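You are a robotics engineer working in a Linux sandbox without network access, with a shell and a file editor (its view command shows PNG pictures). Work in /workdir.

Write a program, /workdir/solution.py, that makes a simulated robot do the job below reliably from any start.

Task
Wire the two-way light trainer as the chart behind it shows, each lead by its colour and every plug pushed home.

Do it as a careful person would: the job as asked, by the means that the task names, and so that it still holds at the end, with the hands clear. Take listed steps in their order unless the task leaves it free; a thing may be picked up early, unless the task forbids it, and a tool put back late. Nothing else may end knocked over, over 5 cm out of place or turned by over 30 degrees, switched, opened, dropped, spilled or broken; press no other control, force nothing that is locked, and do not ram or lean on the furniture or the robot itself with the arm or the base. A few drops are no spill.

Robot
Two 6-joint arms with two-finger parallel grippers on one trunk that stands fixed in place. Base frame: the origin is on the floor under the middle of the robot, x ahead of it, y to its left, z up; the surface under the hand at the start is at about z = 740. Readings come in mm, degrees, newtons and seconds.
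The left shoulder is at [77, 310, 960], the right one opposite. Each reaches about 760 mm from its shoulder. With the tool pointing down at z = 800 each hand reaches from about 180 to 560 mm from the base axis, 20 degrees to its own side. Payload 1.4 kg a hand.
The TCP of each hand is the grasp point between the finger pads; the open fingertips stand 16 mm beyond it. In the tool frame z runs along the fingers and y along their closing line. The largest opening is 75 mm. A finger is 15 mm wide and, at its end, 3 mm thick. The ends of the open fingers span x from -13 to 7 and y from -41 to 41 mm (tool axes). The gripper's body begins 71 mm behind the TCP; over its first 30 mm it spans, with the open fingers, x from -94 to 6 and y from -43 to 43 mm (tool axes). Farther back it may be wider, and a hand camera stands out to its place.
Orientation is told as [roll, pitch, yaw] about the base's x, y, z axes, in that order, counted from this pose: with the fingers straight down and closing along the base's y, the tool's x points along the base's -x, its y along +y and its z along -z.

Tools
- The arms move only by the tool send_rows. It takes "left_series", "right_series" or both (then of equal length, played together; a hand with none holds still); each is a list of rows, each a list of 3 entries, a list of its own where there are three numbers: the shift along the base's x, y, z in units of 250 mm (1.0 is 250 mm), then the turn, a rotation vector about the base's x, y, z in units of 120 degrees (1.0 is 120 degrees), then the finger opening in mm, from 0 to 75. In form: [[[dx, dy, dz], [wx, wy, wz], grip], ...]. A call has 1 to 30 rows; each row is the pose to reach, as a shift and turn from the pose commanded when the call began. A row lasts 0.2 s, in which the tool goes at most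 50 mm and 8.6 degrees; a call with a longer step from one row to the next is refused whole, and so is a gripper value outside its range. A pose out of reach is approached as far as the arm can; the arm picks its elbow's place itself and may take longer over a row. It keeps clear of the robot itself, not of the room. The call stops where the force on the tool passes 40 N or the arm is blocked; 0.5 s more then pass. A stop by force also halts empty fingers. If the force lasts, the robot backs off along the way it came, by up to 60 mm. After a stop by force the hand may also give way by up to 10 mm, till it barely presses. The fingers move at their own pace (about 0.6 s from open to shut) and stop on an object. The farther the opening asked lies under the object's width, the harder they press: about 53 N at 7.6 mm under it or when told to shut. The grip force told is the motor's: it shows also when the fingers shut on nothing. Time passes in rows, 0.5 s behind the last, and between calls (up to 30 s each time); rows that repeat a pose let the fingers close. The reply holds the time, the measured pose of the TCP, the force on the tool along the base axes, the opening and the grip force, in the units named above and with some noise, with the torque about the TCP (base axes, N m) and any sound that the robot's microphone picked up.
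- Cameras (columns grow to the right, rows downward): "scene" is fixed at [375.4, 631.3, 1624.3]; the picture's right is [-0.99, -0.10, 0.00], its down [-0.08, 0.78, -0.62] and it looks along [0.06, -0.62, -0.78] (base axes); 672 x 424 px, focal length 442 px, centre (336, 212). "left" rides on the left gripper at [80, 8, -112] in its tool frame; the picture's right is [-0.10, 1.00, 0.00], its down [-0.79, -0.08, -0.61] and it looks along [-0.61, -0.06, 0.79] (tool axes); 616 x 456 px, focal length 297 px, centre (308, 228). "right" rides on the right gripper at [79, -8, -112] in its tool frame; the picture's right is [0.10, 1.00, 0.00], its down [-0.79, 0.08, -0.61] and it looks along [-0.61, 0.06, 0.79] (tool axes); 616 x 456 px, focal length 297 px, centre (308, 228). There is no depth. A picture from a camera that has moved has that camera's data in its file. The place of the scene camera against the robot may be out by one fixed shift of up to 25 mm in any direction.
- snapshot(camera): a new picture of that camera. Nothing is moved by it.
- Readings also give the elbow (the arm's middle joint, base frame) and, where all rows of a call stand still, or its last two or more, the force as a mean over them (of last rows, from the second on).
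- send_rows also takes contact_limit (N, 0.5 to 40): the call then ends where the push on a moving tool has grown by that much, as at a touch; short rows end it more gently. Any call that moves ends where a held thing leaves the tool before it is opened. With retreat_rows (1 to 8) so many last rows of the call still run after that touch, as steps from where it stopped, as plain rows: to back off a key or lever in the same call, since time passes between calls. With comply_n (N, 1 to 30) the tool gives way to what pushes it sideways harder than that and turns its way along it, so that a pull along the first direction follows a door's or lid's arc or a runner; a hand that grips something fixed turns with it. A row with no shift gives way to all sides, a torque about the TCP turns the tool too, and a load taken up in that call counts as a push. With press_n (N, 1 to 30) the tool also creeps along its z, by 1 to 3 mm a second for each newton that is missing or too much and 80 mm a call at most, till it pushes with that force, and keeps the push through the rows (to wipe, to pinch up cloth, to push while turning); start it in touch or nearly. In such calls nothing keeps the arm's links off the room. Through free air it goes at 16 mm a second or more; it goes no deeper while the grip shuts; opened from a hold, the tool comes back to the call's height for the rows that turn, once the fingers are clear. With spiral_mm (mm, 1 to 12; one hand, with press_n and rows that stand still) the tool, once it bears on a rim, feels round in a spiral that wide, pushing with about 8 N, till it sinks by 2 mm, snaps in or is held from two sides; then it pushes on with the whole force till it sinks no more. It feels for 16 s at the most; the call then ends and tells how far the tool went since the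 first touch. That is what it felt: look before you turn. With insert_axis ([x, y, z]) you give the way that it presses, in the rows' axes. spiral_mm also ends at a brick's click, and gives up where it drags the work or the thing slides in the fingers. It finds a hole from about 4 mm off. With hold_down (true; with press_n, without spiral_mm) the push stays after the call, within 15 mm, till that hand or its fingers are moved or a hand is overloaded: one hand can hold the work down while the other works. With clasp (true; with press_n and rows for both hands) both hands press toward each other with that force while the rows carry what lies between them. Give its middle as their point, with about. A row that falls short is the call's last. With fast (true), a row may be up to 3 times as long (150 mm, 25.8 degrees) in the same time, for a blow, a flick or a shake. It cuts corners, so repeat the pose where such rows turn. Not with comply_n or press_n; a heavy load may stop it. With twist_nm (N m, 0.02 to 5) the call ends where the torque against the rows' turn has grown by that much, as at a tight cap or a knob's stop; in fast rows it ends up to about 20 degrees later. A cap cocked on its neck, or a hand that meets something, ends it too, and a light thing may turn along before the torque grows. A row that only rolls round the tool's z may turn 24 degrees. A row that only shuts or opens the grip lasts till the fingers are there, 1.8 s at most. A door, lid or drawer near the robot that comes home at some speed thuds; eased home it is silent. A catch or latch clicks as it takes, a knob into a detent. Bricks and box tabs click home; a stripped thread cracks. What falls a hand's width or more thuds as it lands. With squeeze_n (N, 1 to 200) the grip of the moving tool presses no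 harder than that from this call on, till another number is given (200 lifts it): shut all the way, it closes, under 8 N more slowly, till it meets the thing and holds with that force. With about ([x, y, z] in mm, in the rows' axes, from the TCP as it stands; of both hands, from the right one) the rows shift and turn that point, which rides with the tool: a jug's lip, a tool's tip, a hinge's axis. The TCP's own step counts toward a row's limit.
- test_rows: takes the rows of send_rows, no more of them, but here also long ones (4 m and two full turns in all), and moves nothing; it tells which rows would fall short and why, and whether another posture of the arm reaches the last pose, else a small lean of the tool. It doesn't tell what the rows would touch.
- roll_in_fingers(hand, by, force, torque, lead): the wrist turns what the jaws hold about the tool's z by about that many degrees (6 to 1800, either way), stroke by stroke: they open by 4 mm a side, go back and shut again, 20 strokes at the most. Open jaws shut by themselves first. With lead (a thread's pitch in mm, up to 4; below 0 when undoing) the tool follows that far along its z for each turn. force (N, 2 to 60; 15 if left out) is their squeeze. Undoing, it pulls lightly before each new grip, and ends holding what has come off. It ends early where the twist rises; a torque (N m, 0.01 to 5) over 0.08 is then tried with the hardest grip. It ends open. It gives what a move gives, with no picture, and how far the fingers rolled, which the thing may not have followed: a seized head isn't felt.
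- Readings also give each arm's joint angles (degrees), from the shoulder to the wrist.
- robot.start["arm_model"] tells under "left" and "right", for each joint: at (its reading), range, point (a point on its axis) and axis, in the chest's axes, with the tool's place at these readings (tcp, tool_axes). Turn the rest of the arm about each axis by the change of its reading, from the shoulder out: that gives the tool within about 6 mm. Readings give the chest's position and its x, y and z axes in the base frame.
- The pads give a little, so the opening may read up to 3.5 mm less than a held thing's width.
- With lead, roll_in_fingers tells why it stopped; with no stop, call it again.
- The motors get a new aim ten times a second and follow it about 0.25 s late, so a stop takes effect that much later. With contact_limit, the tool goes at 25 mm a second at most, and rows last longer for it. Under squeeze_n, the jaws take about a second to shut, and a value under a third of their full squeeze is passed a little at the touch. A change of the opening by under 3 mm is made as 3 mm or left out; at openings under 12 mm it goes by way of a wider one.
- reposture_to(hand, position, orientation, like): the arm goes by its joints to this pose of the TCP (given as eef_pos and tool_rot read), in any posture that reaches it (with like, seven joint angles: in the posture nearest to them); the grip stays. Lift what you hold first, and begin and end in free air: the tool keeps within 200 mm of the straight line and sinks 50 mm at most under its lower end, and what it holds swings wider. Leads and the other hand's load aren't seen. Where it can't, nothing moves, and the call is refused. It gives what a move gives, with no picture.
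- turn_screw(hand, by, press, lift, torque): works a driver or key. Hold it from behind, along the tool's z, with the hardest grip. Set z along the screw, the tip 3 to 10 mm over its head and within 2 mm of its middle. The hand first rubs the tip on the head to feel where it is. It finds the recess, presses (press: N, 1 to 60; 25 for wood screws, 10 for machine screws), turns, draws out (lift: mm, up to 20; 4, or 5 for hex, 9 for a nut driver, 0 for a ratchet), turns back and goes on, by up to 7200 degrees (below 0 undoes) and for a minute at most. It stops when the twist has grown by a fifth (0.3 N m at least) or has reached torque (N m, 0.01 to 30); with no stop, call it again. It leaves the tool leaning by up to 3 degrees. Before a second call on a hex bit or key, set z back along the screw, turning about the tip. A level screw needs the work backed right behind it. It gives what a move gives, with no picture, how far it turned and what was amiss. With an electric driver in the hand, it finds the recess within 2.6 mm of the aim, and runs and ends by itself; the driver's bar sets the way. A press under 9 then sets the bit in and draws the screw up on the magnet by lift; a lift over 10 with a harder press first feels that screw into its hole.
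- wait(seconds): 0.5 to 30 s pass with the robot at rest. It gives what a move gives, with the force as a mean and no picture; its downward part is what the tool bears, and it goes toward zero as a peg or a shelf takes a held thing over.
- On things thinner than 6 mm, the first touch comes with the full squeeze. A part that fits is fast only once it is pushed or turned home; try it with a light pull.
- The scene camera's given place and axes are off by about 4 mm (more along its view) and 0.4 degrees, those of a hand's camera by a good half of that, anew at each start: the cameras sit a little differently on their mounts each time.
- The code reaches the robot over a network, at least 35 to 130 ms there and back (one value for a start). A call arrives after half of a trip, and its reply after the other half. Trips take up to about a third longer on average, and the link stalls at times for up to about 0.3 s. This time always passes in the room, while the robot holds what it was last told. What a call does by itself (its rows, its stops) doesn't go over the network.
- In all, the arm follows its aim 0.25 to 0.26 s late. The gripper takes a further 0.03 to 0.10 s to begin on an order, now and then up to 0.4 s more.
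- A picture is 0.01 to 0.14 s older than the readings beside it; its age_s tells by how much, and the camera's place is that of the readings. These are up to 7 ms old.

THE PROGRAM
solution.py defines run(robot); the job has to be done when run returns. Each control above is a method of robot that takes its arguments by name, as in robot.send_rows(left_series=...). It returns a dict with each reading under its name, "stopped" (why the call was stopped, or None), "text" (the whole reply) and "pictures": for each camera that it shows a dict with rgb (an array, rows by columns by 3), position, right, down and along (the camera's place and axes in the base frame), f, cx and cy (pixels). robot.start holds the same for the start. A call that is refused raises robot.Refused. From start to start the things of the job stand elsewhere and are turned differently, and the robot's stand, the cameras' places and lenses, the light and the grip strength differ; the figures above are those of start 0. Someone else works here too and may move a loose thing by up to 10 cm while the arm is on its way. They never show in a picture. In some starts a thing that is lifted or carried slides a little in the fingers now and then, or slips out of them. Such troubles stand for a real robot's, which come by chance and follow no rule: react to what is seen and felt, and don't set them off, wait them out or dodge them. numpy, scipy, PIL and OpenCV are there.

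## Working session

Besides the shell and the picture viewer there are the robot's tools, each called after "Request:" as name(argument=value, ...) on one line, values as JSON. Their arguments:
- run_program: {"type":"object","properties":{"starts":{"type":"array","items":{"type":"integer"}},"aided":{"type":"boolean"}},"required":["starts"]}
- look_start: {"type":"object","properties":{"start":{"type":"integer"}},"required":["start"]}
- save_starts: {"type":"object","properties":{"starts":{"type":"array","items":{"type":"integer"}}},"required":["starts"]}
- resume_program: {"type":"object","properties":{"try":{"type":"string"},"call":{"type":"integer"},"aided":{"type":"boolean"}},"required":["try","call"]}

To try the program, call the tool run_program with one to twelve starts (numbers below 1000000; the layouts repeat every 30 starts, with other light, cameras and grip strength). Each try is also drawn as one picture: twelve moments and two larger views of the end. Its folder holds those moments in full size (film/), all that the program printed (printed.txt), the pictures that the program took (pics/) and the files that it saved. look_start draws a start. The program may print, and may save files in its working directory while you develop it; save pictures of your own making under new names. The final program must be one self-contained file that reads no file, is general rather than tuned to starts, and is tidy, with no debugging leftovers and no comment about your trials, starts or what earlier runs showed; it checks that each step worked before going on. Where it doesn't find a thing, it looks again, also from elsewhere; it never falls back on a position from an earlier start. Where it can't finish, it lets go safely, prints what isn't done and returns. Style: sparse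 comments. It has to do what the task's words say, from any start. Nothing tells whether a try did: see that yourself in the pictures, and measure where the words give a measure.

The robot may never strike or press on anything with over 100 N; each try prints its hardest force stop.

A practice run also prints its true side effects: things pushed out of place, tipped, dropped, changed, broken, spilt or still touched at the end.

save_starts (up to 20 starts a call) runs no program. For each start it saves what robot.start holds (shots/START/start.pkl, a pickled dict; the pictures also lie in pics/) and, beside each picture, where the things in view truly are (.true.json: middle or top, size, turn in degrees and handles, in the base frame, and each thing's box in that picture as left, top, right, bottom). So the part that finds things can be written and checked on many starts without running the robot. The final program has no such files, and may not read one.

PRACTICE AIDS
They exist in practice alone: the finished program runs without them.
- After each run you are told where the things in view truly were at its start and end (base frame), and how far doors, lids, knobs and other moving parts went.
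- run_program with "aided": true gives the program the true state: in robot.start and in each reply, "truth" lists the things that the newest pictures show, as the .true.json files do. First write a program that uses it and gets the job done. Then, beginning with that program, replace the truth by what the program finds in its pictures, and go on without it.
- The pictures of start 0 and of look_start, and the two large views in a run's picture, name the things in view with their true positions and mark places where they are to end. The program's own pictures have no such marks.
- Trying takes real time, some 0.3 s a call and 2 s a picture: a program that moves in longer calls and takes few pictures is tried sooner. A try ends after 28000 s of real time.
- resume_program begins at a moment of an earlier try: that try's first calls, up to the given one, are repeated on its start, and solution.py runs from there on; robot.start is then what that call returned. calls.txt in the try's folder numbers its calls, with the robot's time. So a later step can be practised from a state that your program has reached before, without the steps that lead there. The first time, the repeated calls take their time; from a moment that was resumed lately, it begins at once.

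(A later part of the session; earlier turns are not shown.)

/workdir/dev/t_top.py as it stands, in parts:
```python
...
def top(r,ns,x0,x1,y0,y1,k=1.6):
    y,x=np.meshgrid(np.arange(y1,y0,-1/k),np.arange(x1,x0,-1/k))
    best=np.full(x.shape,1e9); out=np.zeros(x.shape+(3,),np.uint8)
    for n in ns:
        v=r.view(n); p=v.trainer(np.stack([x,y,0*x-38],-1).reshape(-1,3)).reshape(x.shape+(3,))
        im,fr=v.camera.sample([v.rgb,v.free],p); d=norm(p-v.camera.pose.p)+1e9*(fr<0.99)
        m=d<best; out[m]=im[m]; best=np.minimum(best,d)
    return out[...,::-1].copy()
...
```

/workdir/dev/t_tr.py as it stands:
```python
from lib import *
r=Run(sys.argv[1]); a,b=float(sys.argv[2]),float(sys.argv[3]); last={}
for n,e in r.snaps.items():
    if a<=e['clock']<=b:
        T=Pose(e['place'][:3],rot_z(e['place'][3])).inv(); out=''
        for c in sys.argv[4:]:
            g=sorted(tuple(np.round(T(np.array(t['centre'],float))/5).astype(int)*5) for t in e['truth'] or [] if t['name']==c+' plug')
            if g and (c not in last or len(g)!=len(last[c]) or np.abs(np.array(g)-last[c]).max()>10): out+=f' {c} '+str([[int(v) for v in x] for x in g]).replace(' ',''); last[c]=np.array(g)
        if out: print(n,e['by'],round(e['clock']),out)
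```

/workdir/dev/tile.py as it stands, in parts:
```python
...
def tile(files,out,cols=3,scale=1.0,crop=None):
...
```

Request:
run_program(starts=[77,107,52,53,55,44,73,89,41,36,49,58], aided=true)

```text
start 77: the program ran to its end; ended at 1289 s after 892 calls; force stops 1, the hardest at 40 N; side effects: none; picture: runs/032_start77/film.png
truly, at the start (base frame, mm): brown patch lead middle [743.0, -177.0, 743.0]; brown plug middle [691.0, -269.0, 746.0], turned 138.0 degrees; brown plug middle [657.0, -238.0, 746.0], turned 138.0 degrees; black patch lead middle [151.0, -754.0, 743.0]; black plug middle [211.0, -667.0, 746.0], turned -48.0 degrees; black plug middle [242.0, -702.0, 746.0], turned -48.0 degrees; grey patch lead middle [623.0, -79.0, 743.0]; grey plug middle [627.0, -185.0, 746.0], turned 169.0 degrees; grey plug middle [581.0, -176.0, 746.0], turned 169.0 degrees; orange patch lead middle [82.0, -694.0, 743.0]; orange plug middle [148.0, -613.0, 746.0], turned -52.0 degrees; orange plug middle [177.0, -649.0, 746.0], turned -52.0 degrees; blue patch lead middle [175.0, -515.0, 742.0]; blue plug middle [271.0, -393.0, 746.0], turned -47.0 degrees; blue plug middle [302.0, -426.0, 746.0], turned -47.0 degrees; green patch lead middle [622.0, -143.0, 745.0]
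truly, at the end (base frame, mm): brown patch lead middle [407.0, -249.0, 767.0]; brown plug middle [454.0, -342.0, 780.0], turned -1.0 degrees; brown plug middle [492.0, -304.0, 780.0], turned 45.0 degrees; black patch lead middle [321.0, -334.0, 778.0]; black plug middle [365.0, -431.0, 780.0], turned 45.0 degrees; black plug middle [428.0, -368.0, 780.0], turned -135.0 degrees; grey patch lead middle [303.0, -363.0, 764.0]; grey plug middle [339.0, -457.0, 780.0], turned 53.0 degrees; grey plug middle [403.0, -393.0, 780.0], turned -135.0 degrees; orange patch lead middle [226.0, -431.0, 761.0]; orange plug middle [314.0, -482.0, 780.0], turned -135.0 degrees; orange plug middle [276.0, -520.0, 780.0], turned -135.0 degrees; blue patch lead middle [301.0, -352.0, 755.0]; blue plug middle [517.0, -278.0, 780.0], turned -135.0 degrees; blue plug middle [250.0, -546.0, 780.0], turned -135.0 degrees; green patch lead middle [307.0, -330.0, 754.0]
All plugs are home.

start 107: the program ran to its end; ended at 2177 s after 1515 calls; force stops 0; side effects: none; picture: runs/032_start107/film.png
truly, at the start (base frame, mm): brown patch lead middle [743.0, -177.0, 743.0]; brown plug middle [691.0, -269.0, 746.0], turned 138.0 degrees; brown plug middle [657.0, -238.0, 746.0], turned 138.0 degrees; black patch lead middle [151.0, -754.0, 743.0]; black plug middle [211.0, -667.0, 746.0], turned -48.0 degrees; black plug middle [242.0, -702.0, 746.0], turned -48.0 degrees; grey patch lead middle [623.0, -79.0, 743.0]; grey plug middle [627.0, -185.0, 746.0], turned 169.0 degrees; grey plug middle [581.0, -176.0, 746.0], turned 169.0 degrees; orange patch lead middle [82.0, -694.0, 743.0]; orange plug middle [148.0, -613.0, 746.0], turned -52.0 degrees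; orange plug middle [177.0, -649.0, 746.0], turned -52.0 degrees; blue patch lead middle [175.0, -515.0, 742.0]; blue plug middle [271.0, -393.0, 746.0], turned -47.0 degrees; blue plug middle [302.0, -426.0, 746.0], turned -47.0 degrees; green patch lead middle [622.0, -143.0, 745.0]
truly, at the end (base frame, mm): brown patch lead middle [393.0, -266.0, 773.0]; brown plug middle [492.0, -304.0, 780.0], turned -135.0 degrees; brown plug middle [454.0, -342.0, 780.0], turned -135.0 degrees; black patch lead middle [324.0, -336.0, 801.0]; black plug middle [428.0, -367.0, 780.0], turned -135.0 degrees; black plug middle [365.0, -431.0, 780.0], turned -135.0 degrees; grey patch lead middle [305.0, -361.0, 783.0]; grey plug middle [339.0, -457.0, 780.0], turned 47.0 degrees; grey plug middle [403.0, -393.0, 780.0], turned -135.0 degrees; orange patch lead middle [207.0, -397.0, 758.0]; orange plug middle [141.0, -483.0, 748.0], turned 3.0 degrees; orange plug middle [314.0, -482.0, 780.0], turned -128.0 degrees; blue patch lead middle [324.0, -376.0, 773.0]; blue plug middle [517.0, -278.0, 780.0], turned -135.0 degrees; blue plug middle [250.0, -545.0, 780.0], turned -135.0 degrees; green patch lead middle [310.0, -329.0, 753.0]
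Not done: orange to socket 10

start 52: the program ran to its end; ended at 1010 s after 597 calls; force stops 0; side effects: none; picture: runs/032_start52/film.png
truly, at the start (base frame, mm): brown patch lead middle [565.0, 339.0, 743.0]; brown plug middle [630.0, 256.0, 746.0], turned -155.0 degrees; brown plug middle [589.0, 236.0, 746.0], turned -155.0 degrees; black patch lead middle [610.0, -543.0, 743.0]; black plug middle [574.0, -444.0, 746.0], turned 7.0 degrees; black plug middle [619.0, -438.0, 746.0], turned 7.0 degrees; grey patch lead middle [454.0, 267.0, 744.0]; grey plug middle [524.0, 181.0, 746.0], turned -153.0 degrees; grey plug middle [480.0, 171.0, 746.0], turned -148.0 degrees; orange patch lead middle [485.0, -545.0, 743.0]; orange plug middle [488.0, -440.0, 746.0], turned -14.0 degrees; orange plug middle [532.0, -451.0, 746.0], turned -14.0 degrees; blue patch lead middle [446.0, -436.0, 742.0]; blue plug middle [409.0, -298.0, 746.0], turned 25.0 degrees; blue plug middle [451.0, -278.0, 746.0], turned 25.0 degrees; green patch lead middle [414.0, 209.0, 743.0]
truly, at the end (base frame, mm): brown patch lead middle [413.0, 6.0, 762.0]; brown plug middle [513.0, 33.0, 780.0], turned -90.0 degrees; brown plug middle [513.0, -21.0, 780.0], turned -90.0 degrees; black patch lead middle [419.0, -97.0, 768.0]; black plug middle [513.0, -147.0, 780.0], turned -90.0 degrees; black plug middle [513.0, -57.0, 780.0], turned 43.0 degrees; grey patch lead middle [419.0, -144.0, 766.0]; grey plug middle [513.0, -183.0, 780.0], turned 104.0 degrees; grey plug middle [513.0, -93.0, 780.0], turned -90.0 degrees; orange patch lead middle [415.0, -248.0, 770.0]; orange plug middle [513.0, -273.0, 780.0], turned -108.0 degrees; orange plug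 middle [513.0, -219.0, 780.0], turned -90.0 degrees; blue patch lead middle [409.0, -123.0, 754.0]; blue plug middle [513.0, 69.0, 780.0], turned -90.0 degrees; blue plug middle [513.0, -309.0, 780.0], turned -90.0 degrees; green patch lead middle [410.0, -119.0, 753.0]
All plugs are home.

start 53: the program ran to its end; ended at 1019 s after 647 calls; force stops 0; side effects: none; picture: runs/032_start53/film.png
truly, at the start (base frame, mm): brown patch lead middle [533.0, 374.0, 743.0]; brown plug middle [557.0, 271.0, 746.0], turned -180.0 degrees; brown plug middle [511.0, 270.0, 746.0], turned -180.0 degrees; black patch lead middle [590.0, -499.0, 743.0]; black plug middle [609.0, -395.0, 746.0], turned -23.0 degrees; black plug middle [651.0, -413.0, 746.0], turned -23.0 degrees; grey patch lead middle [447.0, 295.0, 743.0]; grey plug middle [451.0, 190.0, 746.0], turned 169.0 degrees; grey plug middle [406.0, 198.0, 746.0], turned 169.0 degrees; orange patch lead middle [491.0, -477.0, 743.0]; orange plug middle [457.0, -377.0, 746.0], turned 7.0 degrees; orange plug middle [503.0, -372.0, 746.0], turned 7.0 degrees; blue patch lead middle [385.0, -456.0, 742.0]; blue plug middle [406.0, -302.0, 746.0], turned -16.0 degrees; blue plug middle [450.0, -315.0, 746.0], turned -16.0 degrees; green patch lead middle [311.0, 190.0, 741.0]
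truly, at the end (base frame, mm): brown patch lead middle [363.0, 56.0, 762.0]; brown plug middle [463.0, 83.0, 780.0], turned -90.0 degrees; brown plug middle [463.0, 29.0, 780.0], turned -90.0 degrees; black patch lead middle [370.0, -55.0, 764.0]; black plug middle [463.0, -97.0, 780.0], turned -112.0 degrees; black plug middle [463.0, -7.0, 780.0], turned -90.0 degrees; grey patch lead middle [369.0, -91.0, 767.0]; grey plug middle [463.0, -133.0, 780.0], turned -119.0 degrees; grey plug middle [463.0, -43.0, 780.0], turned -91.0 degrees; orange patch lead middle [363.0, -200.0, 769.0]; orange plug middle [463.0, -223.0, 780.0], turned 90.0 degrees; orange plug middle [463.0, -169.0, 780.0], turned -90.0 degrees; blue patch lead middle [356.0, -68.0, 757.0]; blue plug middle [463.0, 119.0, 780.0], turned -90.0 degrees; blue plug middle [463.0, -259.0, 780.0], turned -90.0 degrees; green patch lead middle [357.0, -69.0, 755.0]
All plugs are home.

start 55: the program ran to its end; ended at 1112 s after 711 calls; force stops 0; side effects: none; picture: runs/032_start55/film.png
truly, at the start (base frame, mm): brown patch lead middle [569.0, 538.0, 743.0]; brown plug middle [563.0, 432.0, 746.0], turned 164.0 degrees; brown plug middle [519.0, 445.0, 746.0], turned 164.0 degrees; black patch lead middle [707.0, -227.0, 743.0]; black plug middle [647.0, -140.0, 746.0], turned 22.0 degrees; black plug middle [690.0, -123.0, 746.0], turned 22.0 degrees; grey patch lead middle [397.0, 546.0, 743.0]; grey plug middle [453.0, 456.0, 746.0], turned -161.0 degrees; grey plug middle [409.0, 441.0, 746.0], turned -161.0 degrees; orange patch lead middle [516.0, -274.0, 743.0]; orange plug middle [489.0, -172.0, 746.0], turned 2.0 degrees; orange plug middle [535.0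, -170.0, 746.0], turned 2.0 degrees; blue patch lead middle [338.0, -95.0, 742.0]; blue plug middle [349.0, 59.0, 746.0], turned -13.0 degrees; blue plug middle [394.0, 49.0, 746.0], turned -13.0 degrees; green patch lead middle [430.0, 343.0, 744.0]
truly, at the end (base frame, mm): brown patch lead middle [363.0, 256.0, 762.0]; brown plug middle [463.0, 283.0, 780.0], turned -90.0 degrees; brown plug middle [463.0, 229.0, 780.0], turned -90.0 degrees; black patch lead middle [365.0, 144.0, 760.0]; black plug middle [463.0, 193.0, 780.0], turned -90.0 degrees; black plug middle [463.0, 103.0, 780.0], turned -90.0 degrees; grey patch lead middle [363.0, 113.0, 763.0]; grey plug middle [463.0, 157.0, 780.0], turned -90.0 degrees; grey plug middle [463.0, 67.0, 780.0], turned -90.0 degrees; orange patch lead middle [363.0, 5.0, 762.0]; orange plug middle [463.0, 31.0, 780.0], turned -90.0 degrees; orange plug middle [463.0, -23.0, 780.0], turned -90.0 degrees; blue patch lead middle [356.0, 129.0, 756.0]; blue plug middle [463.0, 319.0, 780.0], turned -90.0 degrees; blue plug middle [463.0, -59.0, 780.0], turned -90.0 degrees; green patch lead middle [350.0, 128.0, 757.0]
All plugs are home.

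start 44: the program ran to its end; ended at 1223 s after 784 calls; force stops 0; side effects: none; picture: runs/032_start44/film.png
truly, at the start (base frame, mm): brown patch lead middle [666.0, 442.0, 743.0]; brown plug middle [655.0, 337.0, 746.0], turned 161.0 degrees; brown plug middle [612.0, 351.0, 746.0], turned 161.0 degrees; black patch lead middle [644.0, -457.0, 743.0]; black plug middle [643.0, -351.0, 746.0], turned -12.0 degrees; black plug middle [688.0, -361.0, 746.0], turned -12.0 degrees; grey patch lead middle [569.0, 385.0, 743.0]; grey plug middle [607.0, 287.0, 746.0], turned -172.0 degrees; grey plug middle [561.0, 280.0, 746.0], turned -172.0 degrees; orange patch lead middle [554.0, -424.0, 745.0]; orange plug middle [491.0, -340.0, 746.0], turned 25.0 degrees; orange plug middle [533.0, -319.0, 746.0], turned 24.0 degrees; blue patch lead middle [532.0, -388.0, 743.0]; blue plug middle [430.0, -271.0, 746.0], turned 34.0 degrees; blue plug middle [469.0, -246.0, 746.0], turned 34.0 degrees; green patch lead middle [439.0, 305.0, 742.0]
truly, at the end (base frame, mm): brown patch lead middle [412.0, 108.0, 769.0]; brown plug middle [513.0, 79.0, 780.0], turned -90.0 degrees; brown plug middle [513.0, 133.0, 780.0], turned 90.0 degrees; black patch lead middle [420.0, 4.0, 766.0]; black plug middle [513.0, -47.0, 780.0], turned -90.0 degrees; black plug middle [513.0, 43.0, 780.0], turned 61.0 degrees; grey patch lead middle [412.0, -38.0, 770.0]; grey plug middle [513.0, 7.0, 780.0], turned -90.0 degrees; grey plug middle [513.0, -83.0, 780.0], turned -90.0 degrees; orange patch lead middle [420.0, -132.0, 762.0]; orange plug middle [513.0, -173.0, 780.0], turned -90.0 degrees; orange plug middle [513.0, -119.0, 780.0], turned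 -81.0 degrees; blue patch lead middle [406.0, -16.0, 760.0]; blue plug middle [513.0, 169.0, 780.0], turned -90.0 degrees; blue plug middle [513.0, -209.0, 780.0], turned -90.0 degrees; green patch lead middle [411.0, -17.0, 762.0]
All plugs are home.

start 73: the program ran to its end; ended at 1056 s after 677 calls; force stops 0; side effects: tw blue lead a on the floor; tw blue lead b on the floor; picture: runs/032_start73/film.png
truly, at the start (base frame, mm): brown patch lead middle [565.0, 474.0, 743.0]; brown plug middle [630.0, 391.0, 746.0], turned -155.0 degrees; brown plug middle [588.0, 371.0, 746.0], turned -155.0 degrees; black patch lead middle [709.0, -398.0, 743.0]; black plug middle [715.0, -292.0, 746.0], turned 9.0 degrees; grey patch lead middle [396.0, 416.0, 743.0]; grey plug middle [410.0, 311.0, 746.0], turned 175.0 degrees; grey plug middle [364.0, 315.0, 746.0], turned 175.0 degrees; orange patch lead middle [523.0, -390.0, 743.0]; orange plug middle [473.0, -295.0, 746.0], turned 18.0 degrees; orange plug middle [518.0, -286.0, 746.0], turned 15.0 degrees; blue patch lead middle [496.0, -352.0, 744.0]; blue plug middle [427.0, -259.0, 746.0], turned 2.0 degrees; blue plug middle [442.0, -181.0, 746.0], turned 21.0 degrees; green patch lead middle [404.0, 261.0, 744.0]; green plug middle [454.0, 100.0, 746.0], turned -170.0 degrees
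truly, at the end (base frame, mm): brown patch lead middle [413.0, 156.0, 762.0]; brown plug middle [513.0, 183.0, 780.0], turned -90.0 degrees; brown plug middle [513.0, 129.0, 780.0], turned -90.0 degrees; black patch lead middle [419.0, 52.0, 769.0]; black plug middle [513.0, 3.0, 780.0], turned -90.0 degrees; black plug middle [513.0, 93.0, 780.0], turned -145.0 degrees; grey patch lead middle [418.0, 9.0, 767.0]; grey plug middle [513.0, -33.0, 780.0], turned -106.0 degrees; grey plug middle [513.0, 57.0, 780.0], turned -90.0 degrees; orange patch lead middle [417.0, -100.0, 764.0]; orange plug middle [513.0, -123.0, 780.0], turned -145.0 degrees; orange plug middle [513.0, -69.0, 780.0], turned -90.0 degrees; blue patch lead middle [268.0, -157.0, 3.0]; blue plug middle [352.0, -359.0, 6.0], turned 29.0 degrees; green patch lead middle [400.0, 29.0, 759.0]; green plug middle [513.0, 255.0, 780.0], turned -90.0 degrees
Not done: blue to socket 2, blue to socket 11

start 89: the program ran to its end; ended at 1203 s after 797 calls; force stops 0; side effects: none; picture: runs/032_start89/film.png
truly, at the start (base frame, mm): brown patch lead middle [542.0, 493.0, 743.0]; brown plug middle [502.0, 396.0, 746.0], turned 170.0 degrees; black patch lead middle [526.0, -435.0, 743.0]; black plug middle [525.0, -329.0, 746.0], turned -13.0 degrees; black plug middle [570.0, -339.0, 746.0], turned -13.0 degrees; grey patch lead middle [334.0, 388.0, 744.0]; grey plug middle [363.0, 281.0, 746.0], turned -178.0 degrees; grey plug middle [294.0, 290.0, 746.0], turned 175.0 degrees; orange patch lead middle [393.0, -324.0, 744.0]; orange plug middle [370.0, -226.0, 746.0], turned -4.0 degrees; orange plug middle [416.0, -218.0, 746.0], turned -2.0 degrees; blue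 patch lead middle [404.0, -313.0, 742.0]; blue plug middle [382.0, -159.0, 746.0], turned 1.0 degrees; blue plug middle [432.0, -161.0, 746.0], turned -1.0 degrees; green patch lead middle [310.0, 264.0, 742.0]; green plug middle [363.0, 108.0, 746.0], turned -173.0 degrees
truly, at the end (base frame, mm): brown patch lead middle [365.0, 158.0, 767.0]; brown plug middle [463.0, 129.0, 780.0], turned -90.0 degrees; brown plug middle [463.0, 183.0, 780.0], turned -72.0 degrees; black patch lead middle [369.0, 54.0, 768.0]; black plug middle [463.0, 3.0, 780.0], turned -90.0 degrees; black plug middle [463.0, 93.0, 780.0], turned -155.0 degrees; grey patch lead middle [369.0, 8.0, 766.0]; grey plug middle [463.0, -33.0, 780.0], turned 97.0 degrees; grey plug middle [463.0, 57.0, 780.0], turned -90.0 degrees; orange patch lead middle [367.0, -102.0, 765.0]; orange plug middle [463.0, -123.0, 780.0], turned -116.0 degrees; orange plug middle [463.0, -69.0, 780.0], turned -90.0 degrees; blue patch lead middle [296.0, -152.0, 647.0]; blue plug middle [463.0, -159.0, 780.0], turned -90.0 degrees; green patch lead middle [355.0, 31.0, 760.0]; green plug middle [463.0, 255.0, 780.0], turned -90.0 degrees
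Not done: blue to socket 2

start 41: the program ran to its end; ended at 941 s after 616 calls; force stops 0; side effects: tw orange lead a on the floor; tw orange lead b on the floor; picture: runs/032_start41/film.png
truly, at the start (base frame, mm): brown patch lead middle [666.0, 328.0, 743.0]; brown plug middle [648.0, 224.0, 746.0], turned 158.0 degrees; brown plug middle [606.0, 241.0, 746.0], turned 158.0 degrees; black patch lead middle [647.0, -479.0, 743.0]; black plug middle [692.0, -383.0, 746.0], turned -13.0 degrees; grey patch lead middle [433.0, 354.0, 743.0]; grey plug middle [510.0, 281.0, 746.0], turned -146.0 degrees; grey plug middle [472.0, 256.0, 746.0], turned -146.0 degrees; orange patch lead middle [439.0, -465.0, 744.0]; orange plug middle [420.0, -362.0, 746.0], turned -1.0 degrees; orange plug middle [465.0, -363.0, 746.0], turned -3.0 degrees; blue patch lead middle [465.0, -366.0, 742.0]; blue plug middle [436.0, -214.0, 746.0], turned 3.0 degrees; blue plug middle [482.0, -212.0, 746.0], turned 3.0 degrees; green patch lead middle [350.0, 215.0, 740.0]; green plug middle [428.0, 64.0, 746.0], turned -160.0 degrees
truly, at the end (base frame, mm): brown patch lead middle [413.0, 56.0, 762.0]; brown plug middle [513.0, 83.0, 780.0], turned -90.0 degrees; brown plug middle [513.0, 29.0, 780.0], turned -90.0 degrees; black patch lead middle [413.0, -51.0, 763.0]; black plug middle [513.0, -7.0, 780.0], turned -90.0 degrees; black plug middle [513.0, -97.0, 780.0], turned -90.0 degrees; grey patch lead middle [418.0, -91.0, 768.0]; grey plug middle [513.0, -133.0, 780.0], turned -105.0 degrees; grey plug middle [513.0, -43.0, 780.0], turned -90.0 degrees; orange patch lead middle [245.0, -363.0, 3.0]; orange plug middle [355.0, -245.0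, 6.0], turned -45.0 degrees; orange plug middle [209.0, -521.0, 6.0], turned 165.0 degrees; blue patch lead middle [410.0, -71.0, 756.0]; blue plug middle [513.0, 119.0, 780.0], turned -90.0 degrees; blue plug middle [513.0, -259.0, 780.0], turned -90.0 degrees; green patch lead middle [406.0, -69.0, 761.0]
Not done: orange to socket 9, orange to socket 10

start 36: the program ran to its end; ended at 1389 s after 978 calls; force stops 0; side effects: none; picture: runs/032_start36/film.png
truly, at the start (base frame, mm): brown patch lead middle [586.0, 376.0, 743.0]; brown plug middle [602.0, 272.0, 746.0], turned 176.0 degrees; brown plug middle [556.0, 275.0, 746.0], turned 176.0 degrees; black patch lead middle [674.0, -492.0, 743.0]; black plug middle [621.0, -400.0, 746.0], turned 17.0 degrees; black plug middle [665.0, -387.0, 746.0], turned 17.0 degrees; grey patch lead middle [397.0, 302.0, 744.0]; grey plug middle [428.0, 203.0, 746.0], turned -149.0 degrees; orange patch lead middle [435.0, -395.0, 743.0]; orange plug middle [413.0, -292.0, 746.0], turned 0.0 degrees; blue patch lead middle [383.0, -283.0, 742.0]; blue plug middle [396.0, -131.0, 746.0], turned -10.0 degrees; blue plug middle [442.0, -139.0, 746.0], turned -10.0 degrees; green patch lead middle [428.0, 226.0, 742.0]; green plug middle [423.0, 55.0, 746.0], turned 170.0 degrees; green plug middle [378.0, 65.0, 746.0], turned 169.0 degrees
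truly, at the end (base frame, mm): brown plug middle [602.0, 272.0, 746.0], turned 176.0 degrees; brown plug middle [556.0, 275.0, 746.0], turned 176.0 degrees; black patch lead middle [368.0, -48.0, 768.0]; black plug middle [463.0, -7.0, 780.0], turned -50.0 degrees; grey patch lead middle [363.0, -88.0, 762.0]; grey plug middle [463.0, -43.0, 780.0], turned -90.0 degrees; grey plug middle [463.0, -133.0, 780.0], turned -90.0 degrees; orange patch lead middle [363.0, -194.0, 763.0]; orange plug middle [463.0, -169.0, 780.0], turned -90.0 degrees; orange plug middle [463.0, -223.0, 780.0], turned -90.0 degrees; blue patch lead middle [353.0, -73.0, 757.0]; blue plug middle [463.0, -259.0, 780.0], turned -90.0 degrees; green patch lead middle [301.0, -335.0, 622.0]; green plug middle [463.0, -295.0, 780.0], turned -90.0 degrees; green plug middle [277.0, -349.0, 335.0], turned 121.0 degrees; brown banded coil middle [380.0, 494.0, 766.0], turned -90.0 degrees
Not done: green to socket 1, brown to socket 3, brown to socket 4

start 49: the program ran to its end; ended at 1142 s after 721 calls; force stops 0; side effects: none; picture: runs/032_start49/film.png
truly, at the start (base frame, mm): brown patch lead middle [560.0, 381.0, 743.0]; brown plug middle [559.0, 275.0, 746.0], turned 167.0 degrees; brown plug middle [514.0, 286.0, 746.0], turned 167.0 degrees; black patch lead middle [627.0, -461.0, 743.0]; black plug middle [554.0, -384.0, 746.0], turned 31.0 degrees; black plug middle [594.0, -361.0, 746.0], turned 31.0 degrees; grey patch lead middle [392.0, 329.0, 743.0]; grey plug middle [411.0, 225.0, 746.0], turned 178.0 degrees; grey plug middle [365.0, 227.0, 746.0], turned 178.0 degrees; orange patch lead middle [428.0, -478.0, 743.0]; orange plug middle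 [420.0, -373.0, 746.0], turned -8.0 degrees; orange plug middle [466.0, -379.0, 746.0], turned -8.0 degrees; blue patch lead middle [340.0, -258.0, 742.0]; blue plug middle [367.0, -106.0, 746.0], turned -18.0 degrees; blue plug middle [410.0, -120.0, 746.0], turned -18.0 degrees; green patch lead middle [362.0, 282.0, 743.0]
truly, at the end (base frame, mm): brown patch lead middle [363.0, 56.0, 761.0]; brown plug middle [463.0, 83.0, 780.0], turned -90.0 degrees; brown plug middle [463.0, 29.0, 780.0], turned -90.0 degrees; black patch lead middle [363.0, -52.0, 767.0]; black plug middle [463.0, -97.0, 780.0], turned 90.0 degrees; black plug middle [463.0, -7.0, 780.0], turned 90.0 degrees; grey patch lead middle [375.0, -81.0, 758.0]; grey plug middle [463.0, -133.0, 780.0], turned -90.0 degrees; grey plug middle [463.0, -43.0, 780.0], turned -90.0 degrees; orange patch lead middle [365.0, -199.0, 767.0]; orange plug middle [463.0, -223.0, 780.0], turned -69.0 degrees; orange plug middle [463.0, -169.0, 780.0], turned -90.0 degrees; blue patch lead middle [358.0, -68.0, 756.0]; blue plug middle [463.0, 119.0, 780.0], turned -90.0 degrees; blue plug middle [463.0, -259.0, 780.0], turned -90.0 degrees; green patch lead middle [383.0, -69.0, 760.0]
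All plugs are home.

start 58: the program ran to its end; ended at 1111 s after 720 calls; force stops 1, the hardest at 41 N; side effects: none; picture: runs/032_start58/film.png
truly, at the start (base frame, mm): brown patch lead middle [693.0, 255.0, 743.0]; brown plug middle [660.0, 154.0, 746.0], turned 149.0 degrees; brown plug middle [621.0, 178.0, 746.0], turned 149.0 degrees; black patch lead middle [636.0, -570.0, 743.0]; black plug middle [595.0, -473.0, 746.0], turned 10.0 degrees; black plug middle [640.0, -464.0, 746.0], turned 10.0 degrees; grey patch lead middle [507.0, 303.0, 743.0]; grey plug middle [491.0, 199.0, 746.0], turned 159.0 degrees; grey plug middle [448.0, 215.0, 746.0], turned 159.0 degrees; orange patch lead middle [490.0, -537.0, 743.0]; orange plug middle [472.0, -433.0, 746.0], turned -3.0 degrees; orange plug middle [518.0, -435.0, 746.0], turned -3.0 degrees; blue patch lead middle [298.0, -451.0, 739.0]; blue plug middle [353.0, -307.0, 746.0], turned -29.0 degrees; blue plug middle [393.0, -329.0, 746.0], turned -29.0 degrees; green patch lead middle [409.0, 158.0, 742.0]
truly, at the end (base frame, mm): brown patch lead middle [363.0, 6.0, 762.0]; brown plug middle [463.0, 33.0, 780.0], turned -90.0 degrees; brown plug middle [463.0, -21.0, 780.0], turned -90.0 degrees; black patch lead middle [368.0, -98.0, 769.0]; black plug middle [463.0, -147.0, 780.0], turned -90.0 degrees; black plug middle [463.0, -57.0, 780.0], turned 77.0 degrees; grey patch lead middle [363.0, -134.0, 766.0]; grey plug middle [463.0, -93.0, 780.0], turned -90.0 degrees; grey plug middle [463.0, -183.0, 780.0], turned -90.0 degrees; orange patch lead middle [366.0, -249.0, 767.0]; orange plug middle [463.0, -273.0, 780.0], turned -20.0 degrees; orange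 plug middle [463.0, -219.0, 780.0], turned -90.0 degrees; blue patch lead middle [356.0, -119.0, 755.0]; blue plug middle [463.0, 69.0, 780.0], turned -90.0 degrees; blue plug middle [463.0, -309.0, 780.0], turned -90.0 degrees; green patch lead middle [367.0, -113.0, 759.0]
All plugs are home.
```

```bash
cd /workdir/dev && python3 summ.py 032 | cut -c1-700; for s in 73 41; do grep -n "thud" ../runs/032_start$s/dbg.txt | head -3; done
```

```text
start36:  |blu 44s10r.p1* |grn 95s0rR 127s0r!STAND 144s11r.p3? again11p1* |blu 214s1r.p3* |gry 270tT 315s5r.p3? again5p3* 412s7r...p3? again7p1* |grn 494tT 530~~t!NOTTHERE 558~t 590t!NOTTHERE 621t!NOTTHERE 644t!EMPTY |bla 676s6r.p3? again6p1* 786s4r.p3? again4p1* |bro 853t!LOST |ora 872s8rtT 896s8r.p1* 968s9r.p2* |grn 1024tT 1055!stopped in row 15 (right  1059t!NOTTHERE 1081tT 1111~!stopped in row 18 (right  1115t!LOST |bro 1132t!LOST |grn 1169t!NOTTHERE 1190t!NOTTHERE 1210t!LOST |bro 1224t!LOST |grn 1252tT 1283~!stopped in row 12 (right  1287t!LOST |bro 1302t!LOST |grn 1331t!LOST |bro 1348t!LOST END 1388.9 [0, 2, 3] 
start41:  |grn 53s0l!NOTTHERE 69s0l.p1* |blu 116s10r.p2* |grn 169s11r.p3? again11p1* |blu 241s1r.p1* |bla 291s4r.p1* 360s6r.p1* |gry 401s5l.p3? again5p1* 502s7r.p1* |bro 551s3l.p3? again3p1* 659s2l.p3? again2p1* |ora 728t!LOST 768t!LOST 811t!LOST 853t!LOST 896t!LOST END 940.6 [8, 9] 
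start44:  |ora 51s9r.p3? again9p1* 158s8r.p1* |grn 204s0l.p3? again0p1* |blu 277s10r.p1* |grn 328s11l.......p1* |blu 452s1rtT!CAUGHT 478s1rtT 520s1l...p3? again1p1* |bla 614s6r.p3? again6p1* 720s4l.p1* |gry 766s7l.p1* 847s5l.p1* |bro 890s3l..........R!NOPIN 1047s3l.p2* 1117s2l.p2* again11p3? END 1223.3 [] 
start49:  |blu 54s10r.p1* |grn 110s0l.p1* |blu 160s1r.p3? again1p1* |gry 242s5lR!CAUGHT 290s5l.p3? again5p3* 396s7r.p3? again7p1* |grn 467s11r!STAND 490s11rtT!CAUGHT 519s11r...p2* |bla 597s6rR 677s6r.p3? again6p1* 779s4r.p3? again4p2* |bro 858s3l.p2* 938s2l.p1* |ora 981s8r.p3? again8p1* 1072s9r.p2* END 1141.5 [] 
start52:  |gry 50s5l.p2* 129s7r.p3? again7p1* |ora 204s8r.p3? again8p2* 299s9r.p1* |grn 346s11r.p3? again11p1* |blu 423s10r.p1* |grn 470s0l.p3? again0p1* |blu 545s1r.p3? again1p2* |bla 639s6r.p3? again6p1* 740s4r.p3? again4p1* |bro 818s3l.p1* 906s2r.p3? again2p2* END 1010.0 [] 
start53:  |grn 52s0l.p1* 102s11r.p3? again11p1* |blu 177s1r.p1* 236s10r.p2* |bla 286s4rR!CAUGHT 337s4r.p1* 440s6l.p2* |gry 492s5l.p3? again5p3? 622s7r.p1* |bro 668s3l.p3? again3p1* 775s2l.p1* |ora 818s8r.p3? again8p2* 914s9r.p1* g5=3.7 again5p2* END 1019.2 [] 
start55:  |blu 50s10r.p3? again10p1* |grn 124s11l.p1* 185s0l.p3? again0p1* |blu 253s1l.p2* |bla 303t!EMPTY 353s6rR!CAUGHT 425s4lR!UNCLEAN 466s4l.p3? again4p3* 568s6l.p3* |gry 617s5l.p3? again5p1* 709s7l.p3* |bro 759s3l.p3? again3p2* 867s2l.p1* |ora 911s8r.p3? again8p1* 1011s9l.p3? again9p1* END 1111.9 [] 
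start58:  |gry 50s5l.p3? again5p1* 154s7r.p3? again7p1* |grn 223s0l!EMPTY 246s0l.p1* |blu 291s10r.p1* |grn 337s11rR 371s11r.p1* |blu 413s1r.p3? again1p2* |bla 493s6r.p3? again6p1* 596s4l.p3? again4p1* |bro 666s3l.p3? again3p1* 781s2l.p2* |ora 827s8r.p3? again8p2* 925s9r..........R!NOPIN 1057s9r.p1* END 1111.3 [] 
start73:  |gry 52s5lt...p3? again5p1* 168s7l.p3? again7p2* |ora 249s8r.p3? again8p3? 368s9r.p1* |grn 419s0l.p3? again0p1* |blu 493s1rtT 518t!LOST |grn 540s11r.p3? again11p1* |bla 616s6r..p3? again6p1* 734s4l.p1* |bro 776s3l.p1* 851s2l.p1* g8=3.6 again8p2* |blu 932t!LOST 967t!LOST 995t!LOST 1024t!LOST END 1055.8 [1, 10] 
start77:  |blu 47s1r.p2* 102s10rR 134s10r.p3? again10p1* |gry 203s5r.p1* 276s7r.p3? again7p1* |grn 345s11r.p1* 393s0rtT!CAUGHT 413s0r.p3? again0p1* |bla 480s4r.p3? again4p1* 573tT 609s6r!NOTTHERE 624s6rtT 650s6r~!STAND 666s6r~~~~~!STAND 684s6rt.p1* |bro 730t!EMPTY 766s3rRR!the hand met something on 842s3r.p3? again3p1* 941s2r..p1* |ora 991s8r.p3? again8p3* 1080s9r.p2?R!NOTIN 1137s9rR 1174s9rR!UNCLEAN 1204s9r.p3? again9p2* END 1288.5 [] 
start89:  |gry 50s5l!NOTTHERE 61s5l!NOTTHERE 72s5ltT 93s5l.p2* 170s7l.p3? again7p1* |ora 253s8r.p1* 324s9l.p2* |grn 375s0l.p2* |blu 424s10rtT 447s10r.p3? again10p1* 517tT 553t!LOST |grn 572s11rR |bro 610s3l.p3* 688s2l.p1* |grn 732s11r..........R!NOPIN 864s11r.p1* |bla 906s6r.p3? again6p2* 1022s4l.p2* |blu 1082t!LOST 1111t!LOST 1141t!LOST 1170t!LOST END 1202.7 [1] 
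start107:  |blu 33s1r.p2* 89s10rR 124s10r.p3? again10p3? |gry 201s5r.p1* 276s7r..p1* |grn 331s11r.p2* 386s0rR!CAUGHT 409s0rtT 439s0rR!CAUGHT 467s0rR!CAUGHT 506s0rR!CAUGHT 542s0rtT 571s0r.p3? again0p1* |bla 640s6r.p3? again6p2* 740s4r.p1* |bro 784t 825s3rR 909s3rR!UNCLEAN 956s3r...p3? again3p1* 1078s2r.p2* |ora 1129s8r......p3?R!NOTIN 1264s8r!NOTTHERE 1278s8rR!CAUGHT 1317s8rR 1378s8r.p3?R!NOTIN 1462s8rR!CAUGHT 1498s8r.p3? again8p3* 1596s9r!NOTTHERE 1605s9rt!NOTTHERE g7=1.4 g10=5.8 g11=1.0 again7p3? again10p2* again11p3? 1704s9r!NOTTHERE 1713s9rt!NOTTHERE 1722s9rt~~~~~~~~!LINE 1736s9rt!NOTTHERE 1746s9rt!NOTTHERE 1756s9rt!NOTTHERE 1765s9rt~~~~~~~!LINE 1780s9rt!NOTTHERE 1790s9rt~~~~~~~!LINE agai
208:  !! 517.6 None thud, thud
141:  !! 264.2 None thud, thud
```

```bash
cd /workdir/dev && cat t_top.py | head -30; cat lg.sh; ./lg.sh 032_start73 485 530 "sight\|crept" | cut -c1-200; ./lg.sh 032_start41 235 275 "sight\|crept" | cut -c1-200
```

```text
from t_map2 import *
def top(r,ns,x0,x1,y0,y1,k=1.6):
    y,x=np.meshgrid(np.arange(y1,y0,-1/k),np.arange(x1,x0,-1/k))
    best=np.full(x.shape,1e9); out=np.zeros(x.shape+(3,),np.uint8)
    for n in ns:
        v=r.view(n); p=v.trainer(np.stack([x,y,0*x-38],-1).reshape(-1,3)).reshape(x.shape+(3,))
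        im,fr=v.camera.sample([v.rgb,v.free],p); d=norm(p-v.camera.pose.p)+1e9*(fr<0.99)
        m=d<best; out[m]=im[m]; best=np.minimum(best,d)
    return out[...,::-1].copy()
if __name__=='__main__':
    ims=[]
    for s in sys.argv[1:]:
        name,side=s.split(':'); r=Run(name)
        ns=[n for n,e in r.snaps.items() if e['by']=='inspect'][:6]
        im=top(r,ns,-200,130,*((130,520) if side=='l' else (-520,-130)),k=1.3)
        cv2.putText(im,s,(5,20),0,0.6,(255,0,255),2); ims.append(im)
    tile(ims,'t.png',3,1.0)
#!/bin/bash
# lg.sh run from to [extra-exclude]
awk -v a=$2 -v b=$3 '/^== /{t=($2=="again")?$NF:$3} t+0>=a && t+0<=b' /workdir/runs/*$1/dbg.txt | grep -v "sight\|     true$\|shift\|${4:-zzzz}" | sed 's#turn/tilt/roll/skew##; s/\.0\b//g; s/, /,/g' | cut -c1-150
== blue 493.1 [0,5,7,8,9]
  scan 51 blue 0.54/0.55@[-115,-289,131] 0.52/1.23@[-99,-285,119] true [-114,-277,31] [-91,-259,-73]
 plan blue 1 right 28.9 14.6 36.900001525878906 [-115.4,-289.5] 131.3  0 34 0 -30 True
 tug 26.6 right [-59.8,-345.3] [-130.8,-126.6] [-123.4,-205.2] -84.6
  touch [0.5,-0.3,-2.1] gap -0.9 F [-1.2,-0.6,6.3]
  grip 2.5
  !! 517.6 None thud,thud
== blue 517.6 [0,5,7,8,9]
  scan 53 blue true [-149,-387,120] [-132,20,-123]
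  scan 54 blue true [-149,-387,120] [-132,20,-123]
  scan 55 blue true [-149,-387,120] [-132,20,-123]
  scan 56 blue true [-149,-387,120] [-132,20,-123]
  scan 57 blue true [-149,-387,120] [-132,20,-123]
  scan 58 blue true [-149,-387,120] [-132,20,-123]
  scan 59 blue true [-149,-387,120] [-132,20,-123]
 tug 500
  SETBACK no plug within reach was found
== blue 241.2 [0,10,11]
  scan 33 blue 0.49/0.07@[-83,-147,80] true [-61,-137,83]
 plan blue 1 right 10.8 7.8 16.399999618530273 [-83.3,-146.7] 79.6  0 34 -8 0 True
  scan 34 blue 0.55/0.20@[-84,-151,81] true [-61,-137,83]
  touch [-0,-0.6,-1.3] gap -1.4 F [-2.5,-2,8.1]
  grip 11.2
  lifted 35 11.2 stray [0,0]
   hold [-0.5,-0.1,0.4] 109
  !! 264.2 None thud,thud
   hold [-0,0.2,-0.2] 102
  seen [-17.3,3.1,4.4] []
   met (0,0.8) [6.6,-1.3,-0.4] F [-5.7,-4.3,1.4]
   tried [15.9,-4.7,0.7] F [-10.6,-0.4,0.9]
  !! 282.1 None snap
   push 17 [23.2,-6.6,1.7] F [-13.4,-1.1,3.3] 0.3 True
   push 24 [25.7,-9.5,1.6] F [-22.2,-1.2,4.3] 0.4 True
   eased [16.7,1.2,0.3] F [-1.7,-0.9,1.1]
```

```bash
cd /workdir/dev && cat > t_hist.py <<'EOF'
# t_hist.py run side t1 t2 ... : top mosaics from views before each time (since previous time)
from t_top import *
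r=Run(sys.argv[1]); side=sys.argv[2]; ims=[]
yr={'l':(-60,520),'r':(-520,60),'a':(-520,520)}[side]
for s in sys.argv[3:]:
    a,b=map(float,s.split('-'))
    ns=[n for n,e in r.snaps.items() if e['by'] in('inspect','review') and a<=e['clock']<=b]
    im=top(r,ns,-230,130,*yr,k=1.15)
    cv2.putText(im,s+' '+str(ns[:4]),(5,20),0,0.6,(255,0,255),2); ims.append(im)
tile(ims,'t.png',1 if side=='a' else 2,1.0)
EOF
python3 t_hist.py 032_start73 r 0-50 245-265 365-380 490-505; ./lg.sh 032_start73 249 420 "sight\|crept\|push\|hold\|met\|tried\|eased" | cut -c1-200; grep crossings ../runs/032*/dbg.txt
```

```text
== again 8 left -46 46 0 10.9 30 336.5
== orange 368.1 [5,7,8]
  scan 41 orange 0.72/0.00@[-138,-227,-77] true [-118,-232,128]
 plan orange 9 right 1.4 1.4 0 [-137.9,-227.4] -76.7  0 25 0 0 True
  scan 42 orange 0.62/0.00@[-139,-224,-77] true [-118,-232,128]
  touch [-0,1,-0.9] gap -0.9 F [-0.5,-0.3,7.4]
  grip 10.9
  lifted 43 10.9 stray [0,0]
  seen [-11,3.2,5.3] [([-26.5,14.9,3.9],-74,91)]
  !! 409.1 None snap
== green 418.7 [5,7,8,9]
  scan 45 green 0.77/0.00@[-108,72,-80] 0.75/0.00@[-62,80,-81] true [-64,89,-80]
 plan green 0 left 0.4 0.4 0 [-62.2,80.2] -81.2  0 34 0 0 True
  scan 46 green 0.62/0.00@[-69,78,-84] true [-64,89,-80]
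  touch [0.6,-0.3,-1.4] gap -1.5 F [-0.8,2.5,6.6]
  grip 11.1
  lifted 47 10.9 stray [0,0]
  seen [-12.4,-1.6,3.8] [([-38.1,10.1,1.8],1,91)]
../runs/032_start107/dbg.txt:crossings ('grey', 'green')
../runs/032_start36/dbg.txt:crossings ('grey', 'green')
../runs/032_start41/dbg.txt:crossings ('orange', 'blue')
../runs/032_start44/dbg.txt:crossings ('orange', 'blue')
../runs/032_start49/dbg.txt:crossings ('grey', 'green')
../runs/032_start52/dbg.txt:crossings ('grey', 'green') ('orange', 'blue')
../runs/032_start53/dbg.txt:crossings
../runs/032_start55/dbg.txt:crossings
../runs/032_start58/dbg.txt:crossings ('grey', 'green')
../runs/032_start73/dbg.txt:crossings ('orange', 'blue') ('grey', 'green')
../runs/032_start77/dbg.txt:crossings ('grey', 'green')
../runs/032_start89/dbg.txt:crossings ('orange', 'blue') ('brown', 'green') ('orange', 'green') ('grey', 'green')
```

View /workdir/dev/t.png

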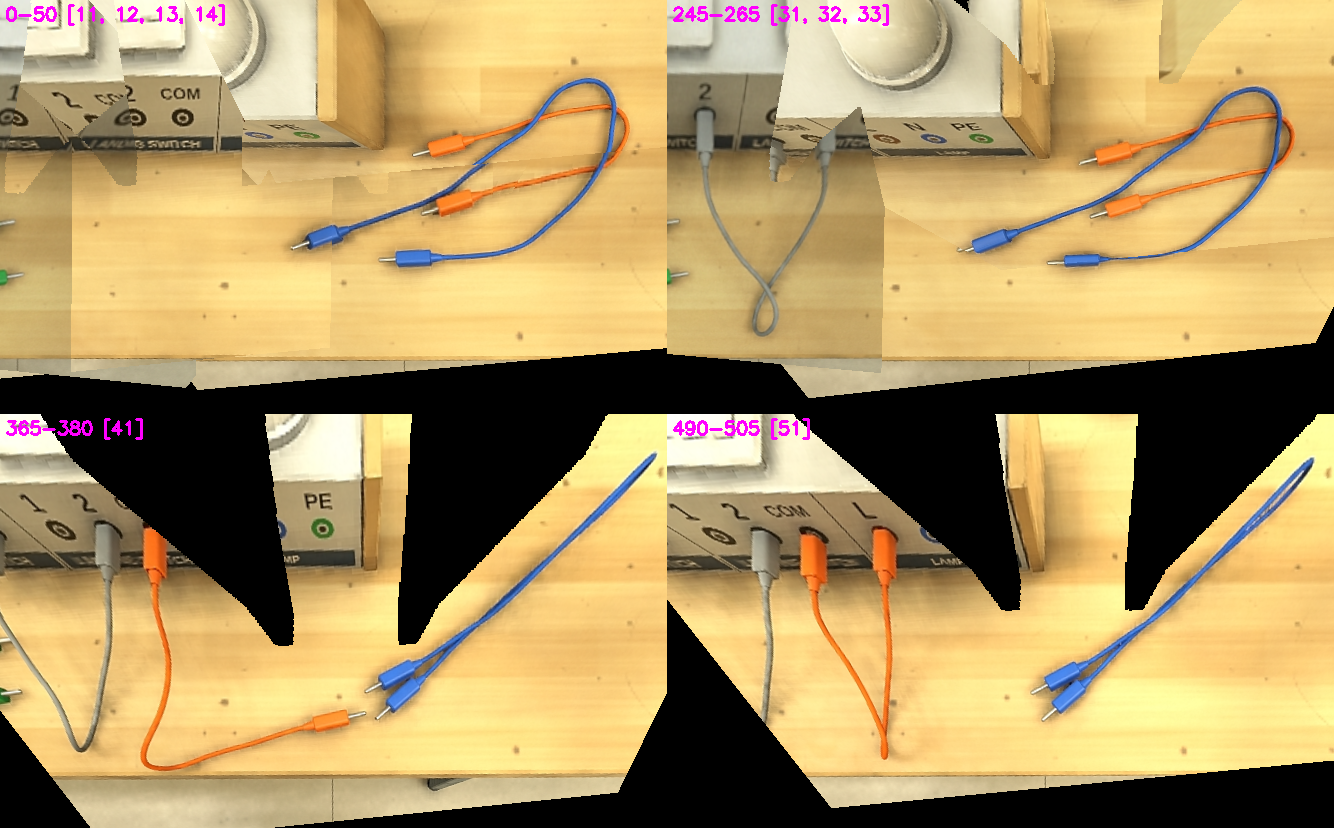

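```bash
cd /workdir/dev && python3 t_hist.py 032_start41 r 0-52 110-130 165-185 238-250; ./lg.sh 032_start41 110 240 "sight\|crept\|push\|hold\|met\|tried\|eased\|seen\|snap" | cut -c1-200; python3 t_tr.py 032_start41 100 270 orange | cut -c1-150 | tail -20
```

```text
== blue 115.6 [0]
  scan 23 blue 0.69/0.00@[-38,-152,92] 0.68/0.00@[-84,-154,92] true [-65,-143,94] [-19,-140,94]
 plan blue 10 right 11.2 11.2 0 [-37.6,-151.7] 91.7  0 25 -16 0 True
  scan 24 blue 0.66/0.03@[-37,-154,91] true [-65,-143,94] [-19,-140,94]
  touch [-0.3,-1.4,-1.7] gap -1.7 F [-2,-0.3,6.6]
  grip 11.2
  lifted 25 11.2 stray [0,0]
== green 168.6 [0,10]
  !! lag [-0.1,3.1,-5.3,3.2,0.4,0] q [48.1,51.2,49.3,73.3,90.7,47.6] F [-3.5,-3.1,-1.1]
  scan 27 green 0.73/0.00@[-141,125,-48] true [-127,133,-46]
 plan green 11 right 1.4 1.4 0 [-140.6,125.4] -48.2  0 25 0 0 True
  scan 28 green 0.77/0.00@[-140,122,-49]
  touch [0.5,0.5,1.8] gap 1.8 F [-0.4,-0.1,5.2]
  grip 11.2
  lifted 29 11.2 stray [0,0]
== again 11 right -45.8 46 0 12.1 30 220.2
23 inspect 122  orange [[-80,-285,-35],[-35,-285,-35]]
26 insert 143  orange [[-95,-280,-35],[-35,-280,-35]]
31 press_again 222  orange [[-30,-280,-35]]
33 inspect 243  orange [[-90,-275,-35],[-30,-280,-35]]
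```

View /workdir/dev/t.png

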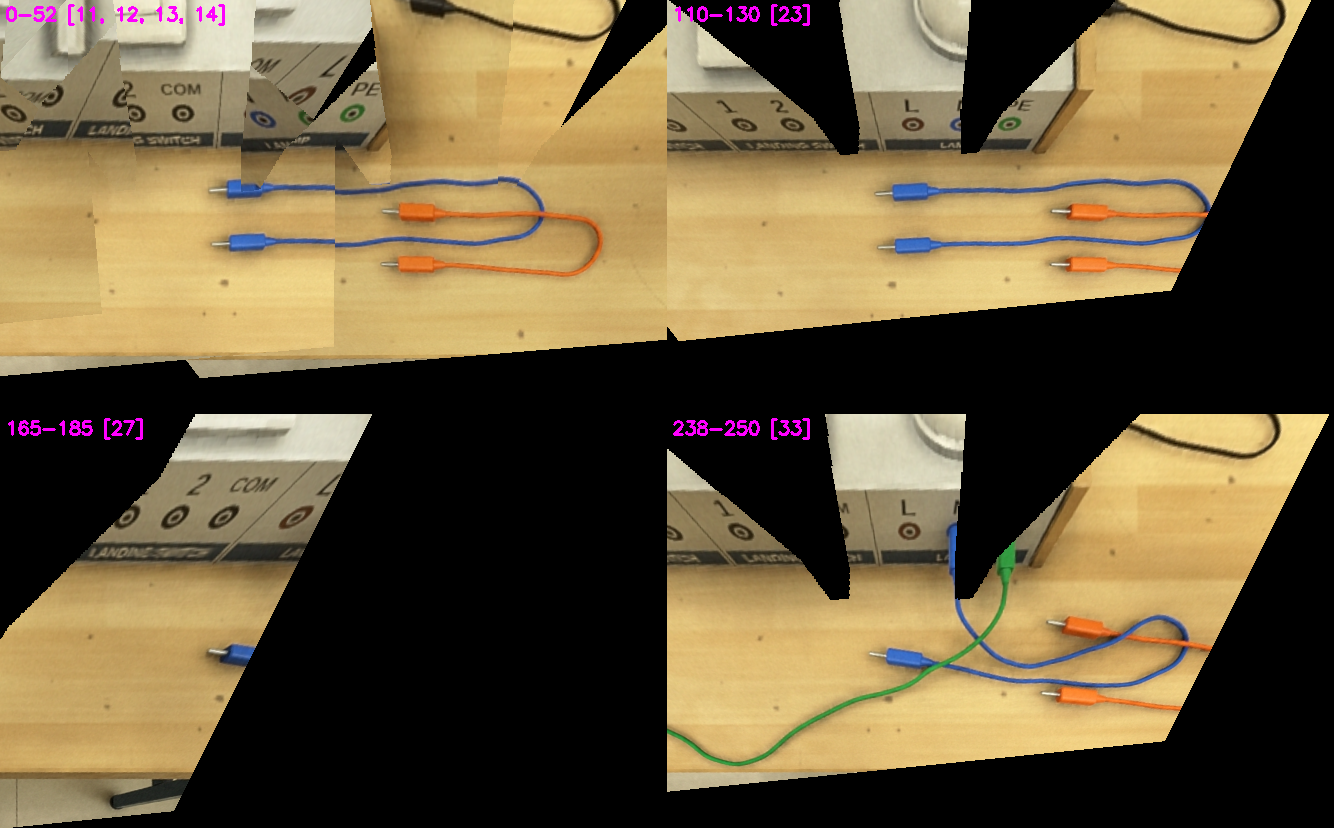

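```bash
cd /workdir/dev && python3 t_hist.py 032_start89 r 0-52 420-435 445-455 515-540 553-572 1080-1110; ./lg.sh 032_start89 420 570 "sight\|crept\|push\|hold\|met\|tried\|eased\|seen\|snap" | cut -c1-200
```

```text
== blue 423.7 [0,5,7,8,9]
  scan 47 blue 0.54/0.69@[-53,-199,71] true [-51,-206,72] [-35,-209,81]
 plan blue 10 right 0.4 0.4 47.29999923706055 [-53.4,-199] 70.7  0 34 0 0 True
 tug 10.9 right [-76.1,-274.5] [-151.1,-404.4] [-117.2,-333.1] 64.6
  touch [-0.3,0,-2.4] gap -1.4 F [-0.6,-1.1,5.9]
  grip 2.2
== blue 447.4 [0,5,7,8,9]
  scan 49 blue 0.71/0.00@[-146,-306,84] 0.69/0.00@[-41,-202,83] true [-145,-310,83] [-35,-209,81]
 plan blue 10 right 5.3 5.3 0 [-40.7,-201.8] 83.4  0 34 -8 -10 True
  scan 50 blue 0.67/0.03@[-38,-202,82] true [-145,-310,83] [-35,-209,81]
  touch [-0.4,-0.6,-2.3] gap -2.4 F [-2.7,-1.8,7.5]
  grip 11.4
  lifted 51 11.2 stray [0,1]
== again 10 right -46 46 0 11.4 30 496.3
== blue 517 [0,5,7,8,9,10]
  scan 55 blue true [-192,-196,129]
  scan 56 blue true [-192,-196,129]
  scan 57 blue true [-192,-196,129]
  scan 58 blue true [-192,-196,129]
  scan 59 blue true [-192,-196,129]
  scan 60 blue true [-192,-196,129]
  scan 61 blue true [-192,-196,129]
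 tug 147.4 right [-154.6,-186.6] [-108.9,-166.3] [-501.3,-298.2] -161.4
  touch [0.6,0.9,-1.4] gap -0.2 F [-0.3,-1.2,8.7]
  grip 1.6
== blue 552.9 [0,5,7,8,9,10]
  scan 63 blue true [-186,-189,111]
  scan 64 blue true [-186,-189,111]
  scan 65 blue true [-186,-189,111]
  scan 66 blue true [-186,-189,111]
  scan 67 blue true [-186,-189,111]
  scan 68 blue true [-186,-189,111]
  scan 69 blue true [-186,-189,111]
 tug 500
  SETBACK no plug within reach was found
```

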